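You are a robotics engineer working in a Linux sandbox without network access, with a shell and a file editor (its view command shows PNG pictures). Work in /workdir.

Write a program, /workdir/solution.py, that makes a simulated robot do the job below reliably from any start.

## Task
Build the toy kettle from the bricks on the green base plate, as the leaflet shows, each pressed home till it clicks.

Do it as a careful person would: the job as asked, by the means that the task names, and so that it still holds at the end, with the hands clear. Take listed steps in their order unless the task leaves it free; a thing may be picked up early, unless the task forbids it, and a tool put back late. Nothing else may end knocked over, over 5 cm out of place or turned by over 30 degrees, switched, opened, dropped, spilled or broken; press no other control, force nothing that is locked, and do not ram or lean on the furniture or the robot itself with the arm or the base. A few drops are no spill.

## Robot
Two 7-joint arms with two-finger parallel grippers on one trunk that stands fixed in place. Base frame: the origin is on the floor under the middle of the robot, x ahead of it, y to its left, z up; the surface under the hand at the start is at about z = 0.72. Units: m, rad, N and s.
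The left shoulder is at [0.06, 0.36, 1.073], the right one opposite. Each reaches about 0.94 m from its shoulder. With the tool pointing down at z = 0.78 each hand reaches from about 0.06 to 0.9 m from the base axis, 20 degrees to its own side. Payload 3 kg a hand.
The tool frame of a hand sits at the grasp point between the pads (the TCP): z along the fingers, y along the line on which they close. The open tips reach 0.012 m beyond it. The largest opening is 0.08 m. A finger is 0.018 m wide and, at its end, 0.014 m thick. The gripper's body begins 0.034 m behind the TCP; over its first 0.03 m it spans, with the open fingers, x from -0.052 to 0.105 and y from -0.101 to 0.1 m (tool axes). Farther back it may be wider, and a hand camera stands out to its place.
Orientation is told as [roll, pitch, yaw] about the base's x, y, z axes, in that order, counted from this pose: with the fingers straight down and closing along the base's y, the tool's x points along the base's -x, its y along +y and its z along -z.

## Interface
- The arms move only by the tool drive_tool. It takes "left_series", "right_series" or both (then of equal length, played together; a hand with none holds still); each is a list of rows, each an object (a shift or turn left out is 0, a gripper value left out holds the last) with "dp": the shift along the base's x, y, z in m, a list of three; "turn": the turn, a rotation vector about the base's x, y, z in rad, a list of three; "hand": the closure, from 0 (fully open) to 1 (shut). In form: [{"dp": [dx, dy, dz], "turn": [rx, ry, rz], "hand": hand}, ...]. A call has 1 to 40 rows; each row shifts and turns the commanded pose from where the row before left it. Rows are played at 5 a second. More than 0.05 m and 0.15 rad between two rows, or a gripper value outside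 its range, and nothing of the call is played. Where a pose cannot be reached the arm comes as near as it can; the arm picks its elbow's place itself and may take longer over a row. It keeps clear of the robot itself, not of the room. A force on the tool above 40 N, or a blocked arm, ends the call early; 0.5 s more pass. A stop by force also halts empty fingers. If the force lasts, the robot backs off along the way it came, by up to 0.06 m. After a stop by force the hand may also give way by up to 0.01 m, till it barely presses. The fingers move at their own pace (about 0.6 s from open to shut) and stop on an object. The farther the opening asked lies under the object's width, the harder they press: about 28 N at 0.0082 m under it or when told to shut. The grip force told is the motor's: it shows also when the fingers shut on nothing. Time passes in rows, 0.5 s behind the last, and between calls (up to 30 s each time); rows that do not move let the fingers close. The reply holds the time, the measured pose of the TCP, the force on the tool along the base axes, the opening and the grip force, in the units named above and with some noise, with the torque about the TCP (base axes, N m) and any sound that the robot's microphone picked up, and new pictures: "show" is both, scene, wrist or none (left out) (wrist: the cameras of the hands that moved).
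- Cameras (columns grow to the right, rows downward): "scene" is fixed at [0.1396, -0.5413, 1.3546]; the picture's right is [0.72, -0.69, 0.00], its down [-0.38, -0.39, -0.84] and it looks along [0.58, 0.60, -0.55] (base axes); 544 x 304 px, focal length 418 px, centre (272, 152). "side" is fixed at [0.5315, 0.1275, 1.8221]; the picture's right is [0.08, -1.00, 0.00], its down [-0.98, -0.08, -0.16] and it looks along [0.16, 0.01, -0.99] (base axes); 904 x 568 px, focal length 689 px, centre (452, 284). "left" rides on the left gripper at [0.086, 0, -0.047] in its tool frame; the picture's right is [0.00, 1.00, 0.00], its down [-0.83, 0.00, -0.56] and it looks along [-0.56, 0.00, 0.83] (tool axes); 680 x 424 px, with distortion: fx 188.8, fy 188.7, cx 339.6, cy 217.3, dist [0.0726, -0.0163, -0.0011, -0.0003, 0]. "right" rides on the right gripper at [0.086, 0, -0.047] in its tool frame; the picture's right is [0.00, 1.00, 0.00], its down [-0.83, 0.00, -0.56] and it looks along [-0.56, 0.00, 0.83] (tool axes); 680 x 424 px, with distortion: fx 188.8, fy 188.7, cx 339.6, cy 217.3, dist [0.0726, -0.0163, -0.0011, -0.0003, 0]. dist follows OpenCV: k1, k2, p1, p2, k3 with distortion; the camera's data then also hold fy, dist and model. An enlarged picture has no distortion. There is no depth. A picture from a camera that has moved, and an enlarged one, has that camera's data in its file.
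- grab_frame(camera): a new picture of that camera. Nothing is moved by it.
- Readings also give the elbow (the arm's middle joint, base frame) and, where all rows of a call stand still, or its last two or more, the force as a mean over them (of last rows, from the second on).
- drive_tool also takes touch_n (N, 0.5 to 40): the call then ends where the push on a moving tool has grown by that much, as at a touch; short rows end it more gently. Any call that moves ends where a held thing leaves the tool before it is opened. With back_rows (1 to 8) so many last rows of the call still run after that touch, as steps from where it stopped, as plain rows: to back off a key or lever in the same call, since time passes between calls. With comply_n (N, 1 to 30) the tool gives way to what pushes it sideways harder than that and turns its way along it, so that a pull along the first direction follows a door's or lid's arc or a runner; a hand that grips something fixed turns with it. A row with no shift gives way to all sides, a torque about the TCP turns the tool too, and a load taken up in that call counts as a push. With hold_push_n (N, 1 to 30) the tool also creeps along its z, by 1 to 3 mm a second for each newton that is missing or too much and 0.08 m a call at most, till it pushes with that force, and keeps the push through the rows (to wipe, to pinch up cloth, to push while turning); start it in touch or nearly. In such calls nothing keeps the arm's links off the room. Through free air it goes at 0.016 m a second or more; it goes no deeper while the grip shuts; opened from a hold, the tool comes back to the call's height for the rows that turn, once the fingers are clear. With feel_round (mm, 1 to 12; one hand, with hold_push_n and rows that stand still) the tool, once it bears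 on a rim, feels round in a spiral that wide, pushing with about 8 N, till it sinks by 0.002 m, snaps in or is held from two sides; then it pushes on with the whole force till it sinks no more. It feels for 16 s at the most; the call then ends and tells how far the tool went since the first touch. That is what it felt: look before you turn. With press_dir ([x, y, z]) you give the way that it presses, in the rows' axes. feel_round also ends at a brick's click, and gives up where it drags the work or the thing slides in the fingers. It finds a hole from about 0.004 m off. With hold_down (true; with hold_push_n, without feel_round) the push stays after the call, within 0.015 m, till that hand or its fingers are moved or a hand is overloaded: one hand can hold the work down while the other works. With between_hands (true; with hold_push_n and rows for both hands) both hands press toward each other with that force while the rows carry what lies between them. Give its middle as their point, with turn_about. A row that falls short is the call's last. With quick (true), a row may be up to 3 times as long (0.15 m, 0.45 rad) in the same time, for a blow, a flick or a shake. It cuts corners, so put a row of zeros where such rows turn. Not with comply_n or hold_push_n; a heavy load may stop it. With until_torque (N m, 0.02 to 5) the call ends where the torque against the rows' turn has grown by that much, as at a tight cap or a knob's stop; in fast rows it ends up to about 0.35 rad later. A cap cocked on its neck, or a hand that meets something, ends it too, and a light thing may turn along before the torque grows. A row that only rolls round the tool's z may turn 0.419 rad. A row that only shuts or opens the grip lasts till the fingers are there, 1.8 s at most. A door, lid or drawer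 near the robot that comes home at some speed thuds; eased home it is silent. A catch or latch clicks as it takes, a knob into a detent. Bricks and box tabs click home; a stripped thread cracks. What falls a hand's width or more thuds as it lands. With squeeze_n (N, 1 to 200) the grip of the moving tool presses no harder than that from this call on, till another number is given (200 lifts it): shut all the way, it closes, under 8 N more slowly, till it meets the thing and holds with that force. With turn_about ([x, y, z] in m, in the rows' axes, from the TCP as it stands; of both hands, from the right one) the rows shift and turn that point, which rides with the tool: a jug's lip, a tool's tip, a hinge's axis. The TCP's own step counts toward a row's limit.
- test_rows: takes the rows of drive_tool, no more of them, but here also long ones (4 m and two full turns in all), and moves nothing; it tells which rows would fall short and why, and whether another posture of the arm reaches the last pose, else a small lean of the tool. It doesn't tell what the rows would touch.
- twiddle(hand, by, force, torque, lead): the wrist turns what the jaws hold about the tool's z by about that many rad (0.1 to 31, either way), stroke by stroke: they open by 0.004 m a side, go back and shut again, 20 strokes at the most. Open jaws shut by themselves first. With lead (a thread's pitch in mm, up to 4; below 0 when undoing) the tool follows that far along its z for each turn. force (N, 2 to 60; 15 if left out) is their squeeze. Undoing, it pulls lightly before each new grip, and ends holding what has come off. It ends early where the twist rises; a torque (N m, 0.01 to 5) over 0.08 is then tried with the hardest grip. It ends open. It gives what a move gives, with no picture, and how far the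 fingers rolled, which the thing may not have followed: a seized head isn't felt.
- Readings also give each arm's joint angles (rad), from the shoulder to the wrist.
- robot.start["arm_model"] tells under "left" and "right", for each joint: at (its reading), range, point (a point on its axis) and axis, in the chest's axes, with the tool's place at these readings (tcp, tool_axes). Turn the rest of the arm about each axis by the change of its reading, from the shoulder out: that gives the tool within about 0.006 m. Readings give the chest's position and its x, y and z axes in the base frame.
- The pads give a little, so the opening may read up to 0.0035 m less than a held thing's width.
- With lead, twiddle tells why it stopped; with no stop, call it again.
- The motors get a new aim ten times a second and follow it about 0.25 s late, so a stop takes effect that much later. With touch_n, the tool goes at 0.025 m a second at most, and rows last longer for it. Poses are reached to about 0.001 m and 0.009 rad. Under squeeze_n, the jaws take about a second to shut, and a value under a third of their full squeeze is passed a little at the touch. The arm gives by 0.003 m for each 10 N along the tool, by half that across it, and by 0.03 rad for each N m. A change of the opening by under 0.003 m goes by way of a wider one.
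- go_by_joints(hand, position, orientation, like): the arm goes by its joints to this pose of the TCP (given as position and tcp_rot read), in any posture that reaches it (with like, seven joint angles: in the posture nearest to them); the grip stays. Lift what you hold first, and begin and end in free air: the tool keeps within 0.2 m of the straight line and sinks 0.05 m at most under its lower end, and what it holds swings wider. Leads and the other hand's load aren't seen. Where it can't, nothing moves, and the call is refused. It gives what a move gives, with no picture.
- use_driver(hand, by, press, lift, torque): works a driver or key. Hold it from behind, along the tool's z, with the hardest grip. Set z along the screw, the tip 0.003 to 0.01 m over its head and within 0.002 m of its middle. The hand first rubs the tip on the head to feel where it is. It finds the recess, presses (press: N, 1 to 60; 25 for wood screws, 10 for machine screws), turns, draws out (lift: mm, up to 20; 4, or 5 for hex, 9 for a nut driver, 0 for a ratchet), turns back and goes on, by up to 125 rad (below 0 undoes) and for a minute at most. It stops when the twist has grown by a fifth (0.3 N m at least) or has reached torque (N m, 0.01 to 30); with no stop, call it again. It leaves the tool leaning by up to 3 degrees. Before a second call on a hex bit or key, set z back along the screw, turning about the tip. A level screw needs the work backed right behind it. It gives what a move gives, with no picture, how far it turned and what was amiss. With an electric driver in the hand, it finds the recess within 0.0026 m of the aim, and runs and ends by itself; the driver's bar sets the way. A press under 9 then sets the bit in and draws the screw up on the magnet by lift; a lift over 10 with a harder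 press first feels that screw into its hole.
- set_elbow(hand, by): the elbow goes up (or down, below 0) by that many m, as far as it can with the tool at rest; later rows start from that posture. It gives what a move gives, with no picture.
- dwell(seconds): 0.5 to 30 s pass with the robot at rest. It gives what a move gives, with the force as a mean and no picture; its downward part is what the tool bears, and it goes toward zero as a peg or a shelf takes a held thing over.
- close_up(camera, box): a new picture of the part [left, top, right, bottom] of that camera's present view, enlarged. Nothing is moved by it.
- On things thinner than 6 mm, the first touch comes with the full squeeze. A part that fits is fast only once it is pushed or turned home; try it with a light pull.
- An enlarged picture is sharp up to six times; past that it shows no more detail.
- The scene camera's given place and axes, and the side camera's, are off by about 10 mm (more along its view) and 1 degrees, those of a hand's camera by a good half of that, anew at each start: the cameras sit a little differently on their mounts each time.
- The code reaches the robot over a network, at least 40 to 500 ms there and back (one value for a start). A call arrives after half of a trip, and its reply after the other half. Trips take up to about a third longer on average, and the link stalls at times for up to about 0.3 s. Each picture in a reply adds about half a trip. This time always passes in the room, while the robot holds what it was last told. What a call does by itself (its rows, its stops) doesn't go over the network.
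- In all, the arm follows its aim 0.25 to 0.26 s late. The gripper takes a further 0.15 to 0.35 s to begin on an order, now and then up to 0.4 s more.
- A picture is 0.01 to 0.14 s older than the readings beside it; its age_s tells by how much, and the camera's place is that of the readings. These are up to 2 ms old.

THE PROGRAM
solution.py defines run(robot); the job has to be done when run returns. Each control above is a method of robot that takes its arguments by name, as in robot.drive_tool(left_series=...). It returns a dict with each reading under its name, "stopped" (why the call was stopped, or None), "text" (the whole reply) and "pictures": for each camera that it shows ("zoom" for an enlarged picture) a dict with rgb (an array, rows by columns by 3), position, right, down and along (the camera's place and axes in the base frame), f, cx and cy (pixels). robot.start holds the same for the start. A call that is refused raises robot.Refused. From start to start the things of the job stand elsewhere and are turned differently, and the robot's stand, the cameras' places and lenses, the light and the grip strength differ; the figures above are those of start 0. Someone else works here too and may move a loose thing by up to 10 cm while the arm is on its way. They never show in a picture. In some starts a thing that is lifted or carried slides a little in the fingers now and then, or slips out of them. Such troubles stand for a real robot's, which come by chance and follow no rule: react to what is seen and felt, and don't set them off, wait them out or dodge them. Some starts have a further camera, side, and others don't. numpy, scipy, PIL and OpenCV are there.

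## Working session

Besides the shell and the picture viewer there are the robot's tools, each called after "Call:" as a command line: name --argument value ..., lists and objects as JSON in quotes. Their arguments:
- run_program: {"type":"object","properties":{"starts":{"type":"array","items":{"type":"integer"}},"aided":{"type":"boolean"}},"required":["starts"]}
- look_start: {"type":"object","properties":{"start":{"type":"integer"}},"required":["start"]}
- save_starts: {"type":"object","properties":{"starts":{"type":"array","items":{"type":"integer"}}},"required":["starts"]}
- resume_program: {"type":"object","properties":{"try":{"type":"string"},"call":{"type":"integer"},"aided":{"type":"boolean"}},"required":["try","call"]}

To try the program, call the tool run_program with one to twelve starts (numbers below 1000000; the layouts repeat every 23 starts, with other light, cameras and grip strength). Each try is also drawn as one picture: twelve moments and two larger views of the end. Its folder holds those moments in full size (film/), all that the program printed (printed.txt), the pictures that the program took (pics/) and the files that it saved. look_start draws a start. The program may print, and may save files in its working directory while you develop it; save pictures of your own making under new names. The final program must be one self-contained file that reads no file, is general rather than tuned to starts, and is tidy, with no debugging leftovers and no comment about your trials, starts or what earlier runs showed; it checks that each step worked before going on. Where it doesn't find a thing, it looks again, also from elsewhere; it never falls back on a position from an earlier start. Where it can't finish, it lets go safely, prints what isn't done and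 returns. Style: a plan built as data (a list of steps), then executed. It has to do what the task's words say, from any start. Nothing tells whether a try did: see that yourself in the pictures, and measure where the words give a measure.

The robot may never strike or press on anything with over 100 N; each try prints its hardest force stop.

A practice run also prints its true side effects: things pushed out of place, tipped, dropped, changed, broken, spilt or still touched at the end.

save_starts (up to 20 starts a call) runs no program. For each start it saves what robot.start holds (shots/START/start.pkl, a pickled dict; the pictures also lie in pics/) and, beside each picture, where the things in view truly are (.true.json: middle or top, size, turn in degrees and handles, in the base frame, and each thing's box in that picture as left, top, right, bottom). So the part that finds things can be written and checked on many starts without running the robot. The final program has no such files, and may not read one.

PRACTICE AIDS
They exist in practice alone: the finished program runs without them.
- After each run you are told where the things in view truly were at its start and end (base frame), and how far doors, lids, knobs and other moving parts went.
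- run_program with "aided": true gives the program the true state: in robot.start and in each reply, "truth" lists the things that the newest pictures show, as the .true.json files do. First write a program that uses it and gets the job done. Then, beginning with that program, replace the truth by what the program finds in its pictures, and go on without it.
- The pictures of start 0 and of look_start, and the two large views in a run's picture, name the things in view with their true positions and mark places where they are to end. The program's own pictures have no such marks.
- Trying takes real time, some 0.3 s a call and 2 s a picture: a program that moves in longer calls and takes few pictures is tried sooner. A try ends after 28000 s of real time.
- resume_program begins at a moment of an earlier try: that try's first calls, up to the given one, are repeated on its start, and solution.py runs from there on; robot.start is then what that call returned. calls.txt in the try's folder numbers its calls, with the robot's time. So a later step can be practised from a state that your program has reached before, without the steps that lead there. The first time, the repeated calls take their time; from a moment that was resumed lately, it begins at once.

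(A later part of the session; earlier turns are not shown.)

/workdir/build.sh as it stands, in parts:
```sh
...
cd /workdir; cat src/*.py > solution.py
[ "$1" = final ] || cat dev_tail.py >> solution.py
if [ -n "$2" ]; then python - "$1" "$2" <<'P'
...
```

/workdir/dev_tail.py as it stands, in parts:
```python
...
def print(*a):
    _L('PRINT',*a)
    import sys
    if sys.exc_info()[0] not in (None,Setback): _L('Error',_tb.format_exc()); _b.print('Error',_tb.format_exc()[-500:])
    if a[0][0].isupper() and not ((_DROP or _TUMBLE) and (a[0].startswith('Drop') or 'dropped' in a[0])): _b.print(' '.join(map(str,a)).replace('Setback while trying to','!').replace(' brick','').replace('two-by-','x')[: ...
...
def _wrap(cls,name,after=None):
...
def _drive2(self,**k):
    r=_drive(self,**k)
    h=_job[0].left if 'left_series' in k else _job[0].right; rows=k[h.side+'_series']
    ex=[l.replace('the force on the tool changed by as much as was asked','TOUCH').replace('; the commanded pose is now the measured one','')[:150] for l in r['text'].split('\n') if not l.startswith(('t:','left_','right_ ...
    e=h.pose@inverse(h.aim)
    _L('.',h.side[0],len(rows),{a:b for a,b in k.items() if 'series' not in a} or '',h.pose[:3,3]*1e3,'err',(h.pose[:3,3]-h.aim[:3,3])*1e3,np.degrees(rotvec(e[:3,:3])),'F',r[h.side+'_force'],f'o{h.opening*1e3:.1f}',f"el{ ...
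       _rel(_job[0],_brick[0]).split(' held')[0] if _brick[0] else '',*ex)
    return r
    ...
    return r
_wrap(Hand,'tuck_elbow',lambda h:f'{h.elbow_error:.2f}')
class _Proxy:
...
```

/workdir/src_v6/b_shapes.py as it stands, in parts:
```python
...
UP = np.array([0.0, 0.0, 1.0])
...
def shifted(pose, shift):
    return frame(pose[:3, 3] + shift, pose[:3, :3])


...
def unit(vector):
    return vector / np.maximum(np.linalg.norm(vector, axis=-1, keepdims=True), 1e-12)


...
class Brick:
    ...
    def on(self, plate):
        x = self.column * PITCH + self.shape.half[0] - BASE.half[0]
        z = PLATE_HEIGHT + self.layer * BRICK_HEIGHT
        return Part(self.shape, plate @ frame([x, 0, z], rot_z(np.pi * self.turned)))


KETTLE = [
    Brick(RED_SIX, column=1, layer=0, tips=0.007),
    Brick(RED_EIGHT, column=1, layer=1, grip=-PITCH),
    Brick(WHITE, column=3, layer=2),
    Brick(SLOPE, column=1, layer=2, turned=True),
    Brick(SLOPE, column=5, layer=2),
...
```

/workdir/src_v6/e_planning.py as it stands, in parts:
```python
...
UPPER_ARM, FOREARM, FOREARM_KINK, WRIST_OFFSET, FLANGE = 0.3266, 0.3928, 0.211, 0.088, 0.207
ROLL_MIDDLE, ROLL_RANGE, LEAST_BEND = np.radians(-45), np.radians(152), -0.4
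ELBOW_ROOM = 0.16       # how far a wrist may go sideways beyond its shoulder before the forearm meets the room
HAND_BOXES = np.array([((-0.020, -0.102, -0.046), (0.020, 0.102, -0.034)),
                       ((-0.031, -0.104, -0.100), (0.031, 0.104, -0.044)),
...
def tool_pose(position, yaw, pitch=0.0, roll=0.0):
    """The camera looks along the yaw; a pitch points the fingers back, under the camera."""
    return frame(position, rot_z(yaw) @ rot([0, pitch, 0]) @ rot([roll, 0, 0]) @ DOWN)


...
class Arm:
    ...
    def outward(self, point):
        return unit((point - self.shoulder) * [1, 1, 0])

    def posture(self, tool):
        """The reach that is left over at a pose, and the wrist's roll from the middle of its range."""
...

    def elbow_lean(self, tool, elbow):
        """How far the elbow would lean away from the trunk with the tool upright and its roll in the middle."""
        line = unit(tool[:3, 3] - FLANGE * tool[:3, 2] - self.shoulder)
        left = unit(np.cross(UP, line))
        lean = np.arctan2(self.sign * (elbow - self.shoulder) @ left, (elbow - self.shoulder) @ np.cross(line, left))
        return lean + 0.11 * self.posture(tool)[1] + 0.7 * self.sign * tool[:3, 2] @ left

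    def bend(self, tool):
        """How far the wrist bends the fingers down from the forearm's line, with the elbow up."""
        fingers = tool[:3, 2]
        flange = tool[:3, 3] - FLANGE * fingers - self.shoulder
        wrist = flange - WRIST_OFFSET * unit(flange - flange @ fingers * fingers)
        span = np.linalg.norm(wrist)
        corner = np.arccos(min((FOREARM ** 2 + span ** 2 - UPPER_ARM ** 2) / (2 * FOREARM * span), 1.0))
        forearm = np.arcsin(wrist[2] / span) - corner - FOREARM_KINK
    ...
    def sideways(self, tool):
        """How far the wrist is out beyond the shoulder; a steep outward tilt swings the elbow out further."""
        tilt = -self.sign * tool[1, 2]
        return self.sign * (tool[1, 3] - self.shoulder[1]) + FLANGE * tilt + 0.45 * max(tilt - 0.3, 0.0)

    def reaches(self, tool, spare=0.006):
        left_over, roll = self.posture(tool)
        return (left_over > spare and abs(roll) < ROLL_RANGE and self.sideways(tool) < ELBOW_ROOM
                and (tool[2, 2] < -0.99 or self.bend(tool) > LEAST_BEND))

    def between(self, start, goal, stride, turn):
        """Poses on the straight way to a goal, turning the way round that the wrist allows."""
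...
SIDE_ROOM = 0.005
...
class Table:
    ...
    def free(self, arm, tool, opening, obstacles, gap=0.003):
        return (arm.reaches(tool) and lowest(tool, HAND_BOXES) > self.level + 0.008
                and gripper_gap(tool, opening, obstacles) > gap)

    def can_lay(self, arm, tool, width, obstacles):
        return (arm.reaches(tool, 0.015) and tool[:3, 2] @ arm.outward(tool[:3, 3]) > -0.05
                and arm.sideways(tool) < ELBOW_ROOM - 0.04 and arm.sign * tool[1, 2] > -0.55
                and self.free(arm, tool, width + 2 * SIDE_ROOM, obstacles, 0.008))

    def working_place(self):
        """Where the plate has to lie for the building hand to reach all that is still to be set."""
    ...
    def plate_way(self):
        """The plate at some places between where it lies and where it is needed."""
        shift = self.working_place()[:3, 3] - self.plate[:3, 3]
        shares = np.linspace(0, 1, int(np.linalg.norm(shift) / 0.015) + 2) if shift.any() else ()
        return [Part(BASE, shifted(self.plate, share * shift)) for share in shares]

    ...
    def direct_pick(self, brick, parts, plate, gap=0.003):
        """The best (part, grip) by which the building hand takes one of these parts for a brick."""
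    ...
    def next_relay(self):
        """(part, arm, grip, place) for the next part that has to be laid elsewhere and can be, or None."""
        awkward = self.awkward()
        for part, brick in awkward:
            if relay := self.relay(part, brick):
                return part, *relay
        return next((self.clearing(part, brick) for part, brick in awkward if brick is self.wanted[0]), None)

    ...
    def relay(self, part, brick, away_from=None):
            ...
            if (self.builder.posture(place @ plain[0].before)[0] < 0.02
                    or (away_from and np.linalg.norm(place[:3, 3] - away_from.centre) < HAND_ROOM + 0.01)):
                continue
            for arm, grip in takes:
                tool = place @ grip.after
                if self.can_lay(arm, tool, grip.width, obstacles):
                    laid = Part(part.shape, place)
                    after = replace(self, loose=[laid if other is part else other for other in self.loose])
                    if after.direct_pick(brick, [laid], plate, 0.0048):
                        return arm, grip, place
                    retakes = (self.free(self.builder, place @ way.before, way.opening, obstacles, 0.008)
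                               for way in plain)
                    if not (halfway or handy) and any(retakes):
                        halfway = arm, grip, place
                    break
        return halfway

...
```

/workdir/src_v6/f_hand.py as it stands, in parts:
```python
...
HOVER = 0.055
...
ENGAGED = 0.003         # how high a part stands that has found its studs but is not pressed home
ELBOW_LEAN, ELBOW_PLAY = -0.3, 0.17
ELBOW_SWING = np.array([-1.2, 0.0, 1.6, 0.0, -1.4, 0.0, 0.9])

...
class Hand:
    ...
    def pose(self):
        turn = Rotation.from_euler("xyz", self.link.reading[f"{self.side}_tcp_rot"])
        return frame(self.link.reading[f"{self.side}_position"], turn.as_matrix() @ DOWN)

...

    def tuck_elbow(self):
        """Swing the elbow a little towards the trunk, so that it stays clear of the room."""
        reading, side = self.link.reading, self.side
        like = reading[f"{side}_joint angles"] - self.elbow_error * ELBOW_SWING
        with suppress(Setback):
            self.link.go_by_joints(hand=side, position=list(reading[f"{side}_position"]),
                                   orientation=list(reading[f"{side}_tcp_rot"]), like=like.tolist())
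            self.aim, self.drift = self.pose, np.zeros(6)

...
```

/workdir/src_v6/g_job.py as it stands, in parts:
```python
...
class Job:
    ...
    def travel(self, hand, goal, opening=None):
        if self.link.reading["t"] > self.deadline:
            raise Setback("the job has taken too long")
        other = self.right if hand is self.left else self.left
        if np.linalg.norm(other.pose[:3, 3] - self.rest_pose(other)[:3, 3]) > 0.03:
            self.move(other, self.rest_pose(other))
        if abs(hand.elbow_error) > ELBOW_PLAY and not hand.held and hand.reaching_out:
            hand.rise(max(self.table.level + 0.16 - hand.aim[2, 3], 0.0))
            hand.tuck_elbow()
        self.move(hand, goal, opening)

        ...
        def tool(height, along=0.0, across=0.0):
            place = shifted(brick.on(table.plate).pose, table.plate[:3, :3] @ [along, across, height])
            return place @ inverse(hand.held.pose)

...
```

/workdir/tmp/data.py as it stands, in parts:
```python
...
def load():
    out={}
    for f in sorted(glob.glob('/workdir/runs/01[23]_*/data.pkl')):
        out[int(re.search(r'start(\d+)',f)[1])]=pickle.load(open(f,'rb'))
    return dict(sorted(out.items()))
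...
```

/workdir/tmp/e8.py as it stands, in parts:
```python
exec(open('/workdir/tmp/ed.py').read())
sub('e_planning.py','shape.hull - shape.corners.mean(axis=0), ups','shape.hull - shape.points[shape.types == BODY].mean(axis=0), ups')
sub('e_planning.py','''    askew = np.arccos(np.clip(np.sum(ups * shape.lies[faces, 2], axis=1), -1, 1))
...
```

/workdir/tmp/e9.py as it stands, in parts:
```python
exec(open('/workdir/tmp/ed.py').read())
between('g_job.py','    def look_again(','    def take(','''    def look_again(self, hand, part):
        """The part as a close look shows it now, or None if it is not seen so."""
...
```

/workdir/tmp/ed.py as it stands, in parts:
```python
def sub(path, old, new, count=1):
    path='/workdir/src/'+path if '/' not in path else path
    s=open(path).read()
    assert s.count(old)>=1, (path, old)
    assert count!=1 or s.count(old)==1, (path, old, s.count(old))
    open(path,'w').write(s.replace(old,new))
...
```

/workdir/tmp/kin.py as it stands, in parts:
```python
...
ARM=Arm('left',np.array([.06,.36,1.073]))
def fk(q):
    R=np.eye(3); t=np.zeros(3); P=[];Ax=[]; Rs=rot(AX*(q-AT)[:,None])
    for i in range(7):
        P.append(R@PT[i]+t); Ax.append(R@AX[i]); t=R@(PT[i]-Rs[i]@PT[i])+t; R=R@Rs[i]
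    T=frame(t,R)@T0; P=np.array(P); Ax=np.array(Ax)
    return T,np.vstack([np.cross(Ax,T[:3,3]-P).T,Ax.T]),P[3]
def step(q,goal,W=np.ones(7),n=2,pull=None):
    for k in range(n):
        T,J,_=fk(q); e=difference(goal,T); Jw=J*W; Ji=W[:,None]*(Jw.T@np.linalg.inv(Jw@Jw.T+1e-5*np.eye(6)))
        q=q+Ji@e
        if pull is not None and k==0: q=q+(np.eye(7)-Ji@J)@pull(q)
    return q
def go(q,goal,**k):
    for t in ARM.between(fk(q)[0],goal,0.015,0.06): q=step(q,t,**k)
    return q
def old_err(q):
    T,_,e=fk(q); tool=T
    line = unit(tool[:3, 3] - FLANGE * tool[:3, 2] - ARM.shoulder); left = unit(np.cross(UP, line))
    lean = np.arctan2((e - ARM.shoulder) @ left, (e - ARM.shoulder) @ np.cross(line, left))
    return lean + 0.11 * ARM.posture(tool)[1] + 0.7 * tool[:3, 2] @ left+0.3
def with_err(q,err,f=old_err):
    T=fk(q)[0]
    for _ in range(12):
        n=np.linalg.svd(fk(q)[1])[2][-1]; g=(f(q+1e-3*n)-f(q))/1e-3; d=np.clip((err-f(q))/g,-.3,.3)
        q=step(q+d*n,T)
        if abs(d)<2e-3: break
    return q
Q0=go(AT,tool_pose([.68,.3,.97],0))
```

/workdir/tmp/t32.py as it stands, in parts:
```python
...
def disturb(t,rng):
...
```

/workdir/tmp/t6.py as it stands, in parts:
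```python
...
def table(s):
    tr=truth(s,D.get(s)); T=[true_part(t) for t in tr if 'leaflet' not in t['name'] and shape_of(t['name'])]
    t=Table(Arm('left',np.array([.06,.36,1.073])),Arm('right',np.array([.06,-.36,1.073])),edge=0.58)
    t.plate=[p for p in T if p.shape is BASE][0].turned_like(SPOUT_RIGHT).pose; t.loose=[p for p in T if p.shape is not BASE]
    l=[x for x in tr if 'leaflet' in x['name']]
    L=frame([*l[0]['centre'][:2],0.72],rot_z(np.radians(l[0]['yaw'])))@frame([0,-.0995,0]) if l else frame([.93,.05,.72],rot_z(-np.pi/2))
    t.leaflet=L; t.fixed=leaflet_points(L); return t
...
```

```bash
cd /workdir && cat src/b_shapes.py && cat tmp/t43.py && ls tmp | head -100 && nproc
```

```text
# ---------------------------------------------------------------------------- geometry

UP = np.array([0.0, 0.0, 1.0])


def rot(vector):
    return Rotation.from_rotvec(vector).as_matrix()


def rotvec(matrix):
    return Rotation.from_matrix(matrix).as_rotvec()


def rot_z(angle):
    c, s = np.cos(angle), np.sin(angle)
    return np.array([[c, -s, 0.0], [s, c, 0.0], [0.0, 0.0, 1.0]])


def frame(position=(0, 0, 0), axes=None):
    pose = np.eye(4)
    pose[:3, 3] = position
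    if axes is not None:
        pose[:3, :3] = axes
    return pose


def inverse(pose):
    return frame(-pose[:3, :3].T @ pose[:3, 3], pose[:3, :3].T)


def apply(pose, points):
    return np.asarray(points) @ pose[:3, :3].T + pose[:3, 3]


def shifted(pose, shift):
    return frame(pose[:3, 3] + shift, pose[:3, :3])


def difference(pose, other):
    """The shift and the turn that lead from the other pose to this one."""
    return np.r_[pose[:3, 3] - other[:3, 3], rotvec(pose[:3, :3] @ other[:3, :3].T)]


def heading(pose):
    return np.arctan2(pose[1, 0], pose[0, 0])


def angle_between(pose, other):
    return np.linalg.norm(difference(pose, other)[3:])


def levelled(pose, height):
    return frame([*pose[:2, 3], height], rot_z(heading(pose)))


def wrap(angle):
    return (angle + np.pi) % (2 * np.pi) - np.pi


def unit(vector):
    return vector / np.maximum(np.linalg.norm(vector, axis=-1, keepdims=True), 1e-12)


def ramp(value, low, high):
    return np.clip((value - low) / (high - low), 0.0, 1.0)


# ---------------------------------------------------------------------------- the parts

PITCH = 0.016
BRICK_HEIGHT = 0.0192
PLATE_HEIGHT = 0.0064
STUD_HEIGHT = 0.0042
STUD_RADIUS = 0.00467
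HOLE_RADIUS = 0.00293
SIDE_PLAY = 0.0002
TOE_HEIGHT = 0.0067
ARCH_HEIGHT = 0.013

BODY, RIM, HOLE = range(3)
UPRIGHT, ON_LEFT, ON_RIGHT, ON_FRONT, ON_BACK, ON_STUDS, ON_SLOPE = range(7)
LIES = [(0, 0, 0), (-90, 0, 0), (90, 0, 0), (0, 90, 0), (0, -90, 0), (180, 0, 0), (0, 139, 0)]


class Shape:
    """A prism with studs. Its origin is the middle of its underside, x is its length."""

    def __init__(self, name, colour, length, width, height, sloped=False, arched=False):
        self.name, self.colour, self.height, self.sloped = name, colour, height, sloped
        self.half = a, b = length * PITCH / 2 - SIDE_PLAY, width * PITCH / 2 - SIDE_PLAY
        self.symmetry = 1 if sloped else 4 if length == width else 2
        columns = (np.arange(length) - (length - 1) / 2) * PITCH
        rows = (np.arange(width) - (width - 1) / 2) * PITCH
        self.studs = np.array(list(product(columns[:1] if sloped else columns, rows)))
        top = [(a, TOE_HEIGHT), (0, height)] if sloped else [(a, height)]
        profile = np.array([(x, 0, z) for x, z in [(-a, 0), (a, 0), *top, (-a, height)]])
        following = np.roll(profile, -1, axis=0)
        across = np.array([0.0, 1.0, 0.0])
        outward = unit(np.cross(across, following - profile))
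        self.normals = np.vstack([outward, across, -across])
        self.offsets = np.r_[np.sum(outward * profile, axis=1), b, b]
        self.corners = np.vstack([profile + b * across, profile - b * across])
        self.box = np.array([[-a, -b, 0], [a, b, height + STUD_HEIGHT]])

        samples = []
        for i, (start, end) in enumerate(zip(profile, following)):
            lines = [(start - b * across, start + b * across, outward[i - 1])]
            lines += [(start + s * b * across, end + s * b * across, s * across) for s in (1, -1)]
            for p, q, other in lines:
                count = max(2, round(np.linalg.norm(q - p) / 0.002))
                for point in p + np.outer((np.arange(count) + 0.5) / count, q - p):
                    if not (arched and abs(point[0]) < PITCH and point[2] < ARCH_HEIGHT):
                        samples.append((point, unit(q - p), outward[i], other, BODY))
        angles = (np.arange(14) + 0.5) * 2 * np.pi / 14
        spokes = np.c_[np.cos(angles), np.sin(angles), 0 * angles]
        self.tops = np.c_[self.studs, np.full(len(self.studs), height + STUD_HEIGHT)]
        for top, spoke in product(self.tops, spokes):
            samples.append((top + STUD_RADIUS * spoke, np.cross(UP, spoke), UP, spoke, RIM))
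            samples.append((top + HOLE_RADIUS * spoke, np.cross(UP, spoke), UP, spoke, HOLE))
        self.points, self.tangents, self.faces, self.flanks, self.types = map(np.array, zip(*samples))
        self.hull = np.vstack([self.corners, self.points[self.types == RIM]])
        self.extremes = np.vstack([self.corners, self.hull[ConvexHull(self.hull).vertices][::2]])
        self.skin = np.vstack([self.corners, self.points[self.types == BODY][::2], self.points[self.types == RIM][::3]])
        self.long = length > 4
        self.lies = rot(np.radians(LIES if sloped else LIES[:ON_SLOPE]))

    def lying(self, face):
        """Its pose as it lies on one of its faces over the origin, and the room that it then takes."""
        turned = self.hull @ self.lies[face].T
        low, size = turned.min(axis=0), np.ptp(turned, axis=0)
        return frame(-low - size * [0.5, 0.5, 0], self.lies[face]), size

    def hides(self, points, eye):
        """Which of the points (in this shape's frame) it hides from the eye."""
        rays = eye - points
        slack = self.offsets - 0.0003 - points @ self.normals.T
        rate = rays @ self.normals.T
        cross = slack / np.where(np.abs(rate) < 1e-12, 1e-12, rate)
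        enter = np.where(rate < -1e-12, cross, 0.0).max(axis=1)
        leave = np.where(rate >= -1e-12, cross, 1.0).min(axis=1)
        hidden = np.maximum(enter, 0.0) < leave
        top = self.height + STUD_HEIGHT - 0.0003
        low = np.flatnonzero(~hidden & (points[:, 2] < top) & (rays[:, 2] > 1e-6))
        start, ray = points[low], rays[low]
        first = np.maximum(0.0, (self.height - start[:, 2]) / ray[:, 2])[:, None]
        last = ((top - start[:, 2]) / ray[:, 2])[:, None]
        to_stud = self.studs[None] - start[:, None, :2]
        flat = ray[:, None, :2]
        along = np.clip(np.sum(to_stud * flat, axis=2) / (np.sum(flat ** 2, axis=2) + 1e-12), first, last)
        hidden[low] = (np.linalg.norm(to_stud - along[..., None] * flat, axis=2) < STUD_RADIUS).any(axis=1)
        return hidden


BASE = Shape("green base plate", "green", 10, 6, PLATE_HEIGHT)
RED_SIX = Shape("red two-by-six brick", "red", 6, 2, BRICK_HEIGHT)
RED_EIGHT = Shape("red two-by-eight brick", "red", 8, 2, BRICK_HEIGHT)
WHITE = Shape("white two-by-two brick", "white", 2, 2, BRICK_HEIGHT)
SLOPE = Shape("red sloped brick", "red", 2, 2, BRICK_HEIGHT, sloped=True)
YELLOW = Shape("yellow two-by-two plate", "yellow", 2, 2, PLATE_HEIGHT)
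POST = Shape("blue one-by-two brick", "blue", 1, 2, BRICK_HEIGHT)
ARCH = Shape("blue arch brick", "blue", 4, 2, BRICK_HEIGHT, arched=True)
LOOSE_SHAPES = (RED_SIX, RED_EIGHT, WHITE, SLOPE, YELLOW, POST, ARCH)


@dataclass(eq=False)
class Part:
    shape: Shape
    pose: np.ndarray
    quality: float = 0.0        # the share of its edges that a fit found
    evidence: float = 0.0       # the edge samples found, less those missed
    stray: bool = False         # it does not simply stand on the table

    @property
    def centre(self):
        return apply(self.pose, self.shape.box.mean(axis=0))

    @property
    def hull(self):
        return apply(self.pose, self.shape.hull)

    @property
    def skin(self):
        return apply(self.pose, self.shape.skin)

    @property
    def face(self):
        """The face on which it most nearly lies."""
        return int(np.argmax(self.shape.lies[:, 2] @ self.pose[2, :3]))

    @property
    def top_side(self):
        return self.pose[:3, :3] @ self.shape.lies[self.face, 2]

    def overlaps(self, other):
        """Whether the middle of either lies within the other."""
        return any(np.all(np.abs(apply(inverse(a.pose), b.centre) - a.shape.box.mean(axis=0))
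                          < np.ptp(a.shape.box, axis=0) / 2 + 0.004) for a, b in ((self, other), (other, self)))

    def enters(self, other, depth):
        """Whether it reaches that deep into the other's body."""
        points = apply(inverse(other.pose) @ self.pose, self.shape.points)
        return np.all(points @ other.shape.normals.T < other.shape.offsets - depth, axis=1).any()

    def turned_like(self, axes):
        """The same part, described by that of its symmetric poses that is nearest to these axes."""
        turns = (rot_z(2 * np.pi * turn / self.shape.symmetry) for turn in range(self.shape.symmetry))
        turn = max(turns, key=lambda turn: np.sum(self.pose[:3, :3] @ turn * axes))
        return replace(self, pose=self.pose @ frame(axes=turn))


@dataclass(frozen=True)
class Brick:
    """A part's place in the model. Columns count along the base plate towards the spout."""
    shape: Shape
    column: int
    layer: int
    turned: bool = False
    tips: float = 0.003     # how far the fingertips stay over its underside
    grip: float = 0.0       # where along its length it is pressed

    def on(self, plate):
        x = self.column * PITCH + self.shape.half[0] - BASE.half[0]
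        z = PLATE_HEIGHT + self.layer * BRICK_HEIGHT
        return Part(self.shape, plate @ frame([x, 0, z], rot_z(np.pi * self.turned)))


KETTLE = [
    Brick(RED_SIX, column=1, layer=0, tips=0.007),
    Brick(RED_EIGHT, column=1, layer=1, grip=-PITCH),
    Brick(WHITE, column=3, layer=2),
    Brick(SLOPE, column=1, layer=2, turned=True),
    Brick(SLOPE, column=5, layer=2),
    Brick(YELLOW, column=3, layer=3, tips=0.0013),
    Brick(SLOPE, column=7, layer=2, turned=True),
    Brick(POST, column=2, layer=3, tips=0.008),
    Brick(POST, column=5, layer=3, tips=0.008),
    Brick(YELLOW, column=8, layer=3, tips=0.0013, grip=-0.007),
    Brick(ARCH, column=2, layer=4),
]


def model(plate, bricks):
    return [Part(BASE, plate), *(brick.on(plate) for brick in bricks)]


exec(open('/workdir/tmp/kin.py').read())
rows=pickle.load(open('/workdir/tmp/elbow.pkl','rb'))
pairs=[(a,b) for a,b in zip(rows,rows[1:]) if a[:3]==b[:3] and a[1]=='l' and np.linalg.norm(difference(a[3],b[3]))>0.3]
print(len(pairs)); rng=np.random.default_rng(0); out=[]
for i in rng.permutation(len(pairs))[:150]:
    a,b=pairs[i]; q=with_err(go(Q0,a[3]),a[5]); y0=fk(q)[2][1]; q2=go(q,b[3])
    out.append((y0-a[4],old_err(q2)-b[5],a[5]-b[5],fk(q2)[2][1]-b[4]))
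    if abs(out[-1][0])>0.015 or abs(out[-1][1])>0.2: print(a[0],a[6],b[6],np.array(out[-1])*1e3,ARM.posture(a[3]),ARM.posture(b[3]),a[3][:3,2],b[3][:3,2],a[5],b[5])
out=np.array(out); print(np.median(np.abs(out),axis=0)*1e3,out.std(0)*1e3,np.abs(out).max(0)*1e3)
a.py
cal.pkl
chk.py
data.py
e1.py
e2.py
e3.py
e4.py
e5.py
e6.py
e7.py
e8.py
e9.py
ed.py
elbow.pkl
final_v6.py
g.png
g1.png
g2.png
ik.py
kin.py
l1.png
l2.png
mont.py
o1.txt
o2.txt
pp.py
scene0.png
scene1.png
side0.png
side1.png
sum.sh
t1.py
t10.py
t11.py
t2.py
t20.py
t21.py
t22.py
t23.py
t24.py
t2b.py
t3.py
t30.py
t31.py
t32.py
t33.py
t34.py
t35.py
t4.py
t40.py
t41.py
t42.py
t43.py
t5.py
t6.out
t6.py
t7.py
t8.py
t9.py
v.py
vis.py
vv.py
2
```

```bash
cd /workdir && cp -r src src_v6b 2>/dev/null; cat tmp/t6.py | head -60; grep -h "tuck_elbow" -A3 runs/*03[013]*/log.txt | grep -E "tuck|->" | head -60; grep -c "" runs/*033*/log.txt
```

```text
exec(open('/workdir/tmp/vis.py').read())
D=load()
def table(s):
    tr=truth(s,D.get(s)); T=[true_part(t) for t in tr if 'leaflet' not in t['name'] and shape_of(t['name'])]
    t=Table(Arm('left',np.array([.06,.36,1.073])),Arm('right',np.array([.06,-.36,1.073])),edge=0.58)
    t.plate=[p for p in T if p.shape is BASE][0].turned_like(SPOUT_RIGHT).pose; t.loose=[p for p in T if p.shape is not BASE]
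    l=[x for x in tr if 'leaflet' in x['name']]
    L=frame([*l[0]['centre'][:2],0.72],rot_z(np.radians(l[0]['yaw'])))@frame([0,-.0995,0]) if l else frame([.93,.05,.72],rot_z(-np.pi/2))
    t.leaflet=L; t.fixed=leaflet_points(L); return t
def gdesc(g):
    sw,y=swing_and_yaw(g.before); return f"c{g.cost:.1f}" if g.cost else ''
if __name__=='__main__':
  for s in [int(a) for a in sys.argv[1:]] or range(23):
    t=table(s); t0=time.time(); msg=[]
    for b in KETTLE:
        for _ in range(14):
            plan=next(((p,r) for p,br in t.awkward() for r in [t.relay(p,br)] if r),None)
            if not plan: break
            p,(arm,g,place)=plan
            msg.append(f"{arm.side[0].upper()}:{p.shape.name.split()[0][0]}{p.shape.name.split()[1][-5:]}{gdesc(g)}"); p.pose=place
        w=t.working_place(); d=np.linalg.norm(w-t.plate)
        if d>0: msg.append(f'drag{d*1e3:.0f}'+('!!' if min(footprint_gap(p,t.plate_way()) for p in t.loose)<0.004 else '')); t.plate=w
        pk=t.direct_pick(b,t.loose,t.plate)
        if not pk: msg.append('FAIL '+b.shape.name); break
        t.loose.remove(pk[0]); t.built.append(b); msg.append('.' if pk[1].cost==0 else '*')
    print(s,f'{time.time()-t0:.0f}s',' '.join(msg).replace('. ','.'))
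   6.8 #4  tuck_elbow
   8.8 #5   ->  0.16
  35.5 #17  tuck_elbow
  37.5 #18   ->  0.11
  55.6 #26  tuck_elbow
  57.0 #27   ->  0.06
  61.4 #30  tuck_elbow
  62.8 #31   ->  0.10
 209.0 #101   tuck_elbow
 210.6 #102    ->  -0.02
   6.7 #4  tuck_elbow
   8.5 #5   ->  0.17
  16.7 #10  tuck_elbow
  17.9 #11   ->  -0.04
  34.8 #19  tuck_elbow
  36.4 #20   ->  0.10
  55.5 #30  tuck_elbow
  57.0 #31   ->  0.00
 209.3 #122  tuck_elbow
 211.1 #123   ->  0.14
 240.2 #139   tuck_elbow
 241.6 #140    ->  -0.10
 746.0 #427   tuck_elbow
 747.1 #428    ->  0.02
   5.8 #4  tuck_elbow
   7.7 #5   ->  0.15
  32.2 #17  tuck_elbow
  33.9 #18   ->  0.10
  50.5 #26  tuck_elbow
  51.8 #27   ->  0.05
  55.4 #30  tuck_elbow
  56.5 #31   ->  0.11
   5.8 #4  tuck_elbow
   7.7 #5   ->  0.17
  15.6 #10  tuck_elbow
  16.7 #11   ->  -0.01
  32.7 #19  tuck_elbow
  34.5 #20   ->  0.10
  53.5 #30  tuck_elbow
  54.7 #31   ->  0.12
 116.9 #86  tuck_elbow
 118.3 #87   ->  0.02
 216.5 #136  tuck_elbow
 217.8 #137   ->  0.05
 291.5 #169   tuck_elbow
 292.7 #170    ->  -0.06
 338.9 #197   tuck_elbow
 340.1 #198    ->  0.10
   6.9 #4  tuck_elbow
   8.9 #5   ->  0.15
  17.6 #10  tuck_elbow
  18.8 #11   ->  -0.04
  37.1 #19  tuck_elbow
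  39.0 #20   ->  0.11
  59.4 #30  tuck_elbow
  60.7 #31   ->  0.11
 212.1 #119   tuck_elbow
 213.7 #120    ->  0.06
 251.3 #141   tuck_elbow
 252.8 #142    ->  -0.04
runs/033_start110/log.txt:819
runs/033_start120/log.txt:863
```

```bash
cd /workdir && python - <<'E'
exec(open('tmp/ed.py').read())
sub('e_planning.py','''    def elbow_lean(self, tool, elbow):
        """How far the elbow would lean away from the trunk with the tool upright and its roll in the middle."""
        line = unit(tool[:3, 3] - FLANGE * tool[:3, 2] - self.shoulder)
        left = unit(np.cross(UP, line))
        lean = np.arctan2(self.sign * (elbow - self.shoulder) @ left, (elbow - self.shoulder) @ np.cross(line, left))
        return lean + 0.11 * self.posture(tool)[1] + 0.7 * self.sign * tool[:3, 2] @ left

    def bend(self, tool):
        """How far the wrist bends the fingers down from the forearm's line, with the elbow up."""
        fingers = tool[:3, 2]
        flange = tool[:3, 3] - FLANGE * fingers - self.shoulder
        wrist = flange - WRIST_OFFSET * unit(flange - flange @ fingers * fingers)
        span = np.linalg.norm(wrist)
''','''    def wrist(self, tool):
        """Where the forearm ends, counted from the shoulder."""
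        fingers = tool[:3, 2]
        flange = tool[:3, 3] - FLANGE * fingers - self.shoulder
        return flange - WRIST_OFFSET * unit(flange - flange @ fingers * fingers)

    def added_lean(self, tool):
        """How far the wrist's roll and the tool's tilt lean the elbow away from the trunk."""
        left = np.cross(UP, self.outward(tool[:3, 3] - FLANGE * tool[:3, 2]))
        return -0.11 * self.posture(tool)[1] - 0.7 * self.sign * tool[:3, 2] @ left

    def elbow_lean(self, tool, elbow):
        """How far the elbow would lean away from the trunk with the tool upright and its roll in the middle."""
        line = unit(tool[:3, 3] - FLANGE * tool[:3, 2] - self.shoulder)
        left = unit(np.cross(UP, line))
        lean = np.arctan2(self.sign * (elbow - self.shoulder) @ left, (elbow - self.shoulder) @ np.cross(line, left))
        return lean - self.added_lean(tool)

    def elbow_out(self, tool, lean):
        """How far out beyond the shoulder an elbow with that lean stands at a pose."""
        wrist = self.wrist(tool)
        span = np.linalg.norm(wrist)
        along = min((UPPER_ARM ** 2 + span ** 2 - FOREARM ** 2) / (2 * span), UPPER_ARM)
        aside = np.sqrt(UPPER_ARM ** 2 - along ** 2) * np.sin(lean + self.added_lean(tool))
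        return self.sign * along * wrist[1] / span + aside * unit(wrist[:2])[0]

    def bend(self, tool):
        """How far the wrist bends the fingers down from the forearm's line, with the elbow up."""
        fingers, wrist = tool[:3, 2], self.wrist(tool)
        span = np.linalg.norm(wrist)
''')
E
./build.sh; cat tmp/v.py | head -20; cat tmp/vis.py | head -20
cat > tmp/t44.py <<'E'
# elbow along whole plans, true kinematics
exec(open('/workdir/tmp/t32.py').read().split("def play")[0])
exec(open('/workdir/tmp/kin.py').read().split('\n',1)[1])
def go2(q,goal,rec,tag):
    for t in ARM.between(fk(q)[0],goal,0.03,0.12): 
        q=step(q,t); rec.append((fk(q)[2][1],tag,t,old_err(q)))
    return q
def tuck(q,err):
    T=fk(q)[0]; like=q-err*ELBOW_SWING; p=q.copy()
    for _ in range(10):
        n=np.linalg.svd(fk(p)[1])[2][-1]; d=np.clip(n@(like-p),-.3,.3); p=step(p+d*n,T)
        if abs(d)<5e-3: break
    return p
def plan(s,seed=None):
    t=table(s); seq=[]; rng=np.random.default_rng(seed); when=-1 if seed is None else rng.choice([0,0,0,1,2,3,5,7]); rest=tool_pose([.66,.39,.94],0)
    for k,b in enumerate(KETTLE):
        if k==when: disturb(t,rng)
        for _ in range(30):
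            r=t.next_relay()
            if r:
                p,arm,g,place=r
                if arm is t.builder: seq+=[('take',shifted(p.pose@g.before,HOVER*UP),False),('take',p.pose@g.before,None),('lay',shifted(place@g.after,.04*UP),True),('lay',place@g.after,None),('lay',shifted(place@g.after,HOVER*UP),None)]
                else: seq+=[('rest',rest,None)]
                p.pose=place
            elif t.plate_way(): t.plate=t.working_place()
            else: break
        pk=t.direct_pick(b,t.loose,t.plate)
        if not pk: return False,seq
        p,g=pk; pl=b.on(t.plate).pose@g.after
        seq+=[('pick',shifted(p.pose@g.before,HOVER*UP),False),('pick',p.pose@g.before,None),('set',shifted(pl,.05*UP),True),('set',pl,None),('set',shifted(pl,HOVER*UP),False)]
        t.loose.remove(p); t.built.append(b)
    return True,seq
def old_policy(q,goal,held):
    e=old_err(q)
    return e if held is False and abs(e)>0.17 and q[1]>0.3 else 0
def run_seq(seq,policy,e0):
    q=with_err(go(Q0,tool_pose([.68,.3,.97],0)),e0); rec=[]; n=0
    for tag,goal,held in seq:
        if held is not None:
            e=policy(q,goal,held)
            if e:
                T=fk(q)[0]; q=go2(q,shifted(T,UP*max(.88-T[2,3],0)),rec,'rise'); q=tuck(q,policy(q,goal,held) or e); n+=1; rec.append((fk(q)[2][1],'tuck',T,old_err(q)))
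        q=go2(q,goal,rec,tag)
    return rec,n
if __name__=='__main__':
    out={i:plan(i%23,None if i<23 else i) for i in range(int(sys.argv[2]),int(sys.argv[3]))}
    pickle.dump(out,open(sys.argv[1],'wb')); print([i for i in out if not out[i][0]])
E
time python tmp/t44.py tmp/plans_old.pkl 0 46
```

```text
import sys,pickle,cv2,numpy as np
exec(open('/workdir/tmp/vis.py').read())
def loadview(r):
    rgb=cv2.imdecode(r['jpg'],1)[:,:,::-1]; g=r['given']
    v=View(dict(rgb=rgb,position=g[:3,3],right=g[:3,0],down=g[:3,1],along=g[:3,2],f=r['focal'],cx=r['middle'][0]+.5,cy=r['middle'][1]+.5),inverse(g)@r['pose'],r['occ'])
    v.tool=r['tool']
    v.model=[] if r['plate'] is None else [Part(BASE,r['plate'])]+[b.on(r['plate']) for b in KETTLE[:r['built']]]
    v.loose=[Part(LOOSE_SHAPES[i],p) for i,p in r['loose']]; v.level=r['level']
    v.held=[] if not r['held'] else [Part(LOOSE_SHAPES[r['held'][0]],r['tool']@r['held'][1])]
    return v
def views(run): return pickle.load(open(sorted(glob.glob(f'/workdir/runs/*{run}*'))[-1]+'/views.pkl','rb'))
if __name__=='__main__' and len(sys.argv)>2:
    V=views(sys.argv[1]); ims=[]
    for a in sys.argv[2:]:
        v=loadview(V[int(a.rstrip('r'))]); im=draw(v,[] if a[-1]=='r' else v.model+v.loose+v.held)
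        cv2.putText(im,a,(5,20),0,.6,(0,0,255),2); ims.append(im)
    mont(ims,'/workdir/tmp/g.png',1 if len(ims)==1 else 2 if len(ims)<7 else 3,680 if len(ims)<5 else 560 if len(ims)<7 else 440)
import sys; sys.path.insert(0,'/workdir/tmp')
from data import *; from mont import mont
import glob,time
np.set_printoptions(suppress=True,linewidth=200,precision=2)
for f in sorted(glob.glob('/workdir/src/*.py')): exec(compile(open(f).read(),f,'exec'))
def shape_of(n):
    for k,s in (('base',BASE),('six',RED_SIX),('eight',RED_EIGHT),('white',WHITE),('slope',SLOPE),('yellow',YELLOW),('one-by',POST),('arch',ARCH)):
        if k in n: return s
def true_part(t):
    s=shape_of(t['name'])
    return Part(s,frame([*t['centre'][:2],t['foot_top_z'][0]],rot_z(np.radians(t['yaw']+(90 if s is POST else 0)))))
def draw(view,parts,others=(),z=1,crop=None):
    im=cv2.resize(np.clip(view.rgb[:,:,::-1],0,255).astype(np.uint8),None,fx=z,fy=z,interpolation=cv2.INTER_CUBIC)
    for p in parts:
        e=visible_edges(view,[p],[q for q in list(parts)+list(others) if q is not p])
        for u in view.project(apply(p.pose,e.points)):
            cv2.circle(im,tuple(((u+.5)*z*8-4).astype(int).tolist()),6 if z>1 else 3,(255,255,0),-1,cv2.LINE_AA,3)
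    return im
R0=np.diag([-1.,1,-1])
def debias(D):
[]
real	1m14.767s
user	1m13.552s
sys	0m0.971s
```

```bash
cd /workdir && cat > tmp/t45.py <<'E'
exec(open('/workdir/tmp/t44.py').read().split("if __name__=='__main__':\n    out")[0])
P=pickle.load(open(sys.argv[1],'rb'))
def new_policy(q,goal,held):
    e=old_err(q); T=fk(q)[0]
    if q[1]<=0.3: return 0
    tight=max(ARM.elbow_out(goal,ELBOW_LEAN+e),ARM.elbow_out(T,ELBOW_LEAN+e))
    if held is False and e>0.17: return e
    if held is False and e<-0.4: return (e+0.2)*0.7
    return 0
pol=dict(old=old_policy,new=new_policy)[sys.argv[2]]
res=[]
for i,(ok,seq) in P.items():
    for e0 in (0.12,):
        rec,n=run_seq(seq,pol,e0); y,tag,T,e=max(rec,key=lambda r:r[0]); res.append((y,n,min(r[0] for r in rec),min(r[3] for r in rec)))
        if y>0.39: print(i,e0,f'{y:.3f}',tag,n,T[:3,3],T[:3,2],f'err {e:.2f} roll {ARM.posture(T)[1]:.2f} pred0 {ARM.elbow_out(T,ELBOW_LEAN)+.36:.3f} pred {ARM.elbow_out(T,ELBOW_LEAN+e)+.36:.3f}')
res=np.array(res); print(np.percentile(res,[0,10,50,90,100],axis=0)*[1e3,1,1e3,1])
E
time python tmp/t45.py tmp/plans_old.pkl old
```

```text
4 0.12 0.410 take 1 [0.89 0.47 0.79] [ 0.34 -0.   -0.94] err 0.03 roll -2.52 pred0 0.404 pred 0.407
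5 0.12 0.415 lay 1 [0.8  0.45 0.74] [ 0.47 -0.   -0.88] err 0.05 roll -2.54 pred0 0.397 pred 0.406
9 0.12 0.395 pick 0 [0.84 0.48 0.74] [ 0.  0. -1.] err -0.15 roll -0.89 pred0 0.399 pred 0.392
19 0.12 0.419 lay 1 [0.8  0.44 0.74] [ 0.59 -0.   -0.81] err 0.10 roll -2.54 pred0 0.391 pred 0.411
22 0.12 0.401 lay 1 [0.91 0.38 0.74] [ 0.69 -0.06 -0.72] err 0.28 roll -2.59 pred0 0.373 pred 0.403
25 0.12 0.407 pick 1 [0.77 0.48 0.74] [ 0.  0. -1.] err 0.03 roll -2.13 pred0 0.397 pred 0.401
27 0.12 0.418 take 1 [0.89 0.47 0.79] [ 0.34 -0.   -0.94] err 0.13 roll -2.52 pred0 0.404 pred 0.417
28 0.12 0.415 lay 1 [0.8  0.45 0.74] [ 0.47 -0.   -0.88] err 0.05 roll -2.54 pred0 0.397 pred 0.406
32 0.12 0.395 pick 0 [0.84 0.48 0.74] [ 0.  0. -1.] err -0.15 roll -0.89 pred0 0.399 pred 0.392
42 0.12 0.419 lay 1 [0.8  0.44 0.74] [ 0.59 -0.   -0.81] err 0.10 roll -2.54 pred0 0.391 pred 0.411
45 0.12 0.401 lay 1 [0.91 0.38 0.74] [ 0.69 -0.06 -0.72] err 0.28 roll -2.59 pred0 0.373 pred 0.403
[[334.46   0.   102.83  -0.41]
 [338.26   0.   106.79  -0.37]
 [366.58   0.   122.24  -0.3 ]
 [412.41   1.   132.59  -0.21]
 [419.33   1.   148.23  -0.15]]
real	0m13.709s
user	0m13.578s
sys	0m0.287s
```

```bash
cd /workdir && python - <<'E'
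exec(open('tmp/ed.py').read())
sub('e_planning.py','''ELBOW_ROOM = 0.16       # how far a wrist may go sideways beyond its shoulder before the forearm meets the room
''','''WRIST_ROOM, ELBOW_ROOM = 0.16, 0.02     # how far they may go out beyond the shoulder; the forearm has to clear the room
ELBOW_LEAN, ELBOW_PLAY, ELBOW_TUCK = -0.3, 0.17, 0.25
''')
sub('e_planning.py','''    def elbow_out(self, tool, lean):
        """How far out beyond the shoulder an elbow with that lean stands at a pose."""
''','''    def elbow_out(self, tool, lean=ELBOW_LEAN + ELBOW_PLAY):
        """How far out beyond the shoulder an elbow with that lean stands at a pose."""
''')
sub('e_planning.py','self.sideways(tool) < ELBOW_ROOM\n','self.sideways(tool) < WRIST_ROOM\n')
sub('e_planning.py','''                and arm.sideways(tool) < ELBOW_ROOM - 0.04 and arm.sign * tool[1, 2] > -0.55
                and self.free(arm, tool, width + 2 * SIDE_ROOM, obstacles, 0.008))''','''                and arm.sideways(tool) < WRIST_ROOM - 0.04 and arm.sign * tool[1, 2] > -0.55
                and arm.elbow_out(tool) < ELBOW_ROOM and self.free(arm, tool, width + 2 * SIDE_ROOM, obstacles, 0.008))''')
sub('e_planning.py','after.direct_pick(brick, [laid], plate, 0.0048)','after.direct_pick(brick, [laid], plate, 0.007)')
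sub('f_hand.py','ELBOW_LEAN, ELBOW_PLAY = -0.3, 0.17\n','')
sub('f_hand.py','''    @property
    def elbow_error(self):
        return self.arm.elbow_lean(self.pose, np.array(self.link.reading[f"{self.side}_elbow"])) - ELBOW_LEAN
''','''    def elbow_error(self, goal):
        """How far the elbow's lean lies outside the range that suits a goal."""
        lean = self.arm.elbow_lean(self.pose, np.array(self.link.reading[f"{self.side}_elbow"])) - ELBOW_LEAN
        return lean - np.clip(lean, -ELBOW_TUCK, -ELBOW_TUCK * (self.arm.elbow_out(goal) > ELBOW_ROOM))
''')
sub('f_hand.py','''    def tuck_elbow(self):
        """Swing the elbow a little towards the trunk, so that it stays clear of the room."""
        reading, side = self.link.reading, self.side
        like = reading[f"{side}_joint angles"] - self.elbow_error * ELBOW_SWING
''','''    def tuck_elbow(self, goal):
        """Swing the elbow so that it stays clear of the room and of the trunk on the way to a goal."""
        reading, side = self.link.reading, self.side
        like = reading[f"{side}_joint angles"] - self.elbow_error(goal) * ELBOW_SWING
''')
sub('g_job.py','abs(hand.elbow_error) > ELBOW_PLAY','abs(hand.elbow_error(goal)) > ELBOW_PLAY')
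sub('g_job.py','hand.tuck_elbow()','hand.tuck_elbow(goal)')
s=open('dev_tail.py').read()
s=s.replace("{h.elbow_error:.2f}\"","{_lean(h):.2f}\"").replace("_wrap(Hand,'tuck_elbow',lambda h:f'{h.elbow_error:.2f}')","_lean=lambda h:h.arm.elbow_lean(h.pose,np.array(h.link.reading[h.side+'_elbow']))-ELBOW_LEAN\n_wrap(Hand,'tuck_elbow',lambda h,g:f'{_lean(h):.2f}')")
open('dev_tail.py','w').write(s)
s=open('tmp/t45.py').read()
a=s.index('def new_policy'); b=s.index('pol=dict')
s=s[:a]+'''def new_policy(q,goal,held):
    e=old_err(q); e=e-np.clip(e,-ELBOW_TUCK,-ELBOW_TUCK*(ARM.elbow_out(goal)>ELBOW_ROOM))
    return e if held is False and abs(e)>0.17 and q[1]>0.3 else 0
'''+s[b:]
s=s.replace('y>0.39','y>0.385')
open('tmp/t45.py','w').write(s)
E
./build.sh; grep -n "elbow_error\|ELBOW_ROOM" solution.py
(python tmp/t44.py tmp/plans_new.pkl 0 70; python tmp/t45.py tmp/plans_new.pkl new) > tmp/o1.txt 2>&1 &
python tmp/t33.py 100 170 > tmp/o2.txt 2>&1; wait; cat tmp/o1.txt tmp/o2.txt
```

```text
810:WRIST_ROOM, ELBOW_ROOM = 0.16, 0.02     # how far they may go out beyond the shoulder; the forearm has to clear the room
1077:                and arm.elbow_out(tool) < ELBOW_ROOM and self.free(arm, tool, width + 2 * SIDE_ROOM, obstacles, 0.008))
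1442:    def elbow_error(self, goal):
1445:        return lean - np.clip(lean, -ELBOW_TUCK, -ELBOW_TUCK * (self.arm.elbow_out(goal) > ELBOW_ROOM))
1455:        like = reading[f"{side}_joint angles"] - self.elbow_error(goal) * ELBOW_SWING
1547:        if abs(hand.elbow_error(goal)) > ELBOW_PLAY and not hand.held and hand.reaching_out:
[]
[[334.46   0.    87.31  -0.98]
 [337.78   0.    93.32  -0.85]
 [355.56   0.   120.06  -0.4 ]
 [372.85   2.   127.59  -0.26]
 [381.35   3.   148.23  -0.2 ]]
[white two-by 0.897 -0.120 52] R:barch R:ry-six L:rlopedc1.0 R:wy-twoc6.4 . . . . . . . . . . .
L:barch R:ry-sixc0.4 L:rloped L:rloped R:wy-twoc3.7 L:rlopedc6.3 drag52 . . [yellow two-b 0.768 0.296 97] . . . . . . . . .
R:yy-two L:yy-two R:barch R:ry-six R:wy-two drag32 . . . . . . . [blue arch br 0.705 -0.078 -144] . . . .
done 0
```

```bash
cd /workdir && cat > tmp/t46.py <<'E'
exec(open('/workdir/tmp/t45.py').read().split("res=[]")[0])
def go2(q,goal,rec,tag):
    for t in ARM.between(fk(q)[0],goal,0.03,0.12): 
        q=step(q,t); rec.append((fk(q)[2][1],tag,t,old_err(q),q))
    return q
M=[]
for i,(ok,seq) in P.items():
    if i>=int(sys.argv[3]): break
    rec,n=run_seq(seq,pol,0.12); r=[x for x in rec if len(x)==5]; y,tag,T,e,q=min(r,key=lambda r:r[3])
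    Q=np.array([x[4] for x in r]); marg=np.minimum(Q-RG[:,0],RG[:,1]-Q).min(0); M.append(marg)
    if e<-0.55: print(i,n,f'{e:.2f}',tag,T[:3,3],T[:3,2],f'roll {ARM.posture(T)[1]:.2f} spare {ARM.posture(T)[0]:.3f} y {y:.2f}',q,[f'{x[3]:.2f}' for x in rec if len(x)==4],marg)
print(np.min(M,0),np.median(M,0))
E
python tmp/t46.py tmp/plans_new.pkl new 23; python tmp/t46.py tmp/plans_old.pkl old 23
```

```text
4 2 -0.85 take [0.88 0.47 0.74] [ 0.21  0.   -0.98] roll 0.64 spare 0.008 y 0.37 [ 0.16  1.51 -0.76  0.71  0.95  0.94 -0.4 ] ['-0.25', '-0.19'] [1.67 0.22 1.78 0.6  1.76 0.3  0.44]
9 2 -0.64 pick [0.84 0.48 0.74] [ 0.  0. -1.] roll -0.89 spare 0.008 y 0.38 [ 0.1   1.43 -0.62  0.72  0.69  1.13 -1.86] ['-0.31', '-0.12'] [1.7  0.3  1.91 0.62 1.82 1.15 0.75]
10 2 -0.59 pick [ 0.73 -0.06  0.73] [ 0.  0. -1.] roll 2.57 spare 0.007 y 0.16 [ 0.88  1.52 -0.89  0.68  0.99  1.2   1.55] ['-0.30', '-0.16'] [1.86 0.2  1.86 0.58 1.71 1.18 0.53]
14 2 -0.55 pick [0.83 0.29 0.74] [ 0.  0. -1.] roll 1.83 spare 0.022 y 0.26 [ 0.51  1.44 -0.89  0.91  1.01  1.14  0.73] ['-0.35', '-0.12'] [1.8  0.29 1.94 0.66 1.85 1.03 1.35]
19 2 -0.96 take [0.93 0.41 0.74] [ 0.59  0.01 -0.81] roll -2.43 spare 0.007 y 0.36 [ 0.06  1.5  -0.24  0.72  0.51  0.33 -3.44] ['-0.25', '-0.15'] [1.64 0.23 1.76 0.62 1.83 0.48 0.16]
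22 3 -0.98 take [0.93 0.38 0.74] [ 0.69 -0.07 -0.72] roll -2.64 spare 0.007 y 0.36 [ 0.01  1.52 -0.01  0.71  0.5   0.16 -3.7 ] ['-0.36', '0.01', '-0.10'] [ 1.67  0.21  1.9   0.6   1.7   0.16 -0.39]
[ 1.58  0.2   1.76  0.58  1.7   0.16 -0.39] [1.86 0.3  2.05 0.66 1.92 1.03 0.61]
[1.76 0.19 1.97 0.6  1.87 0.2  0.29] [1.9  0.31 2.13 0.66 2.06 0.84 0.56]
```

```bash
cd /workdir && sed -i 's/ELBOW_LEAN, ELBOW_PLAY, ELBOW_TUCK = -0.3, 0.17, 0.25/ELBOW_LEAN, ELBOW_PLAY, ELBOW_TUCK = -0.3, 0.17, 0.1/' src/e_planning.py && sed -i 's/for e0 in (0.12,)/for e0 in (-0.25,0.05,0.16)/; s/y>0.385/y>0.395/' tmp/t45.py && (python tmp/t45.py tmp/plans_new.pkl new > tmp/o1.txt &  python tmp/t46.py tmp/plans_new.pkl new 23; wait; cat tmp/o1.txt)
```

```text
4 2 -0.70 take [0.88 0.47 0.74] [ 0.21  0.   -0.98] roll 0.64 spare 0.008 y 0.37 [ 0.12  1.47 -0.64  0.72  0.81  0.91 -0.38] ['-0.09', '-0.04'] [1.76 0.26 1.93 0.61 1.9  0.3  0.54]
[1.67 0.19 1.91 0.6  1.84 0.2  0.21] [1.91 0.31 2.1  0.66 2.01 1.03 0.61]
5 -0.25 0.397 pick 1 [0.81 0.44 0.74] [ 0.  0. -1.] err 0.08 roll -2.46 pred0 0.386 pred 0.395
22 0.16 0.405 take 1 [0.93 0.38 0.79] [ 0.69 -0.07 -0.72] err 0.43 roll -2.61 pred0 0.375 pred 0.413
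28 -0.25 0.397 pick 1 [0.81 0.44 0.74] [ 0.  0. -1.] err 0.08 roll -2.46 pred0 0.386 pred 0.395
45 0.16 0.405 take 1 [0.93 0.38 0.79] [ 0.69 -0.07 -0.72] err 0.43 roll -2.61 pred0 0.375 pred 0.413
51 -0.25 0.396 pick 1 [0.81 0.44 0.74] [ 0.  0. -1.] err 0.07 roll -2.46 pred0 0.386 pred 0.394
54 0.16 0.412 pick 0 [0.81 0.48 0.74] [ 0.  0. -1.] err 0.03 roll -2.52 pred0 0.405 pred 0.408
68 0.16 0.403 take 1 [0.93 0.38 0.79] [ 0.69 -0.07 -0.72] err 0.39 roll -2.61 pred0 0.375 pred 0.410
[[311.48   0.    74.04  -0.98]
 [331.9    0.   101.37  -0.69]
 [356.25   1.   117.06  -0.42]
 [384.65   2.   130.65  -0.26]
 [411.79   3.   153.02  -0.13]]
```

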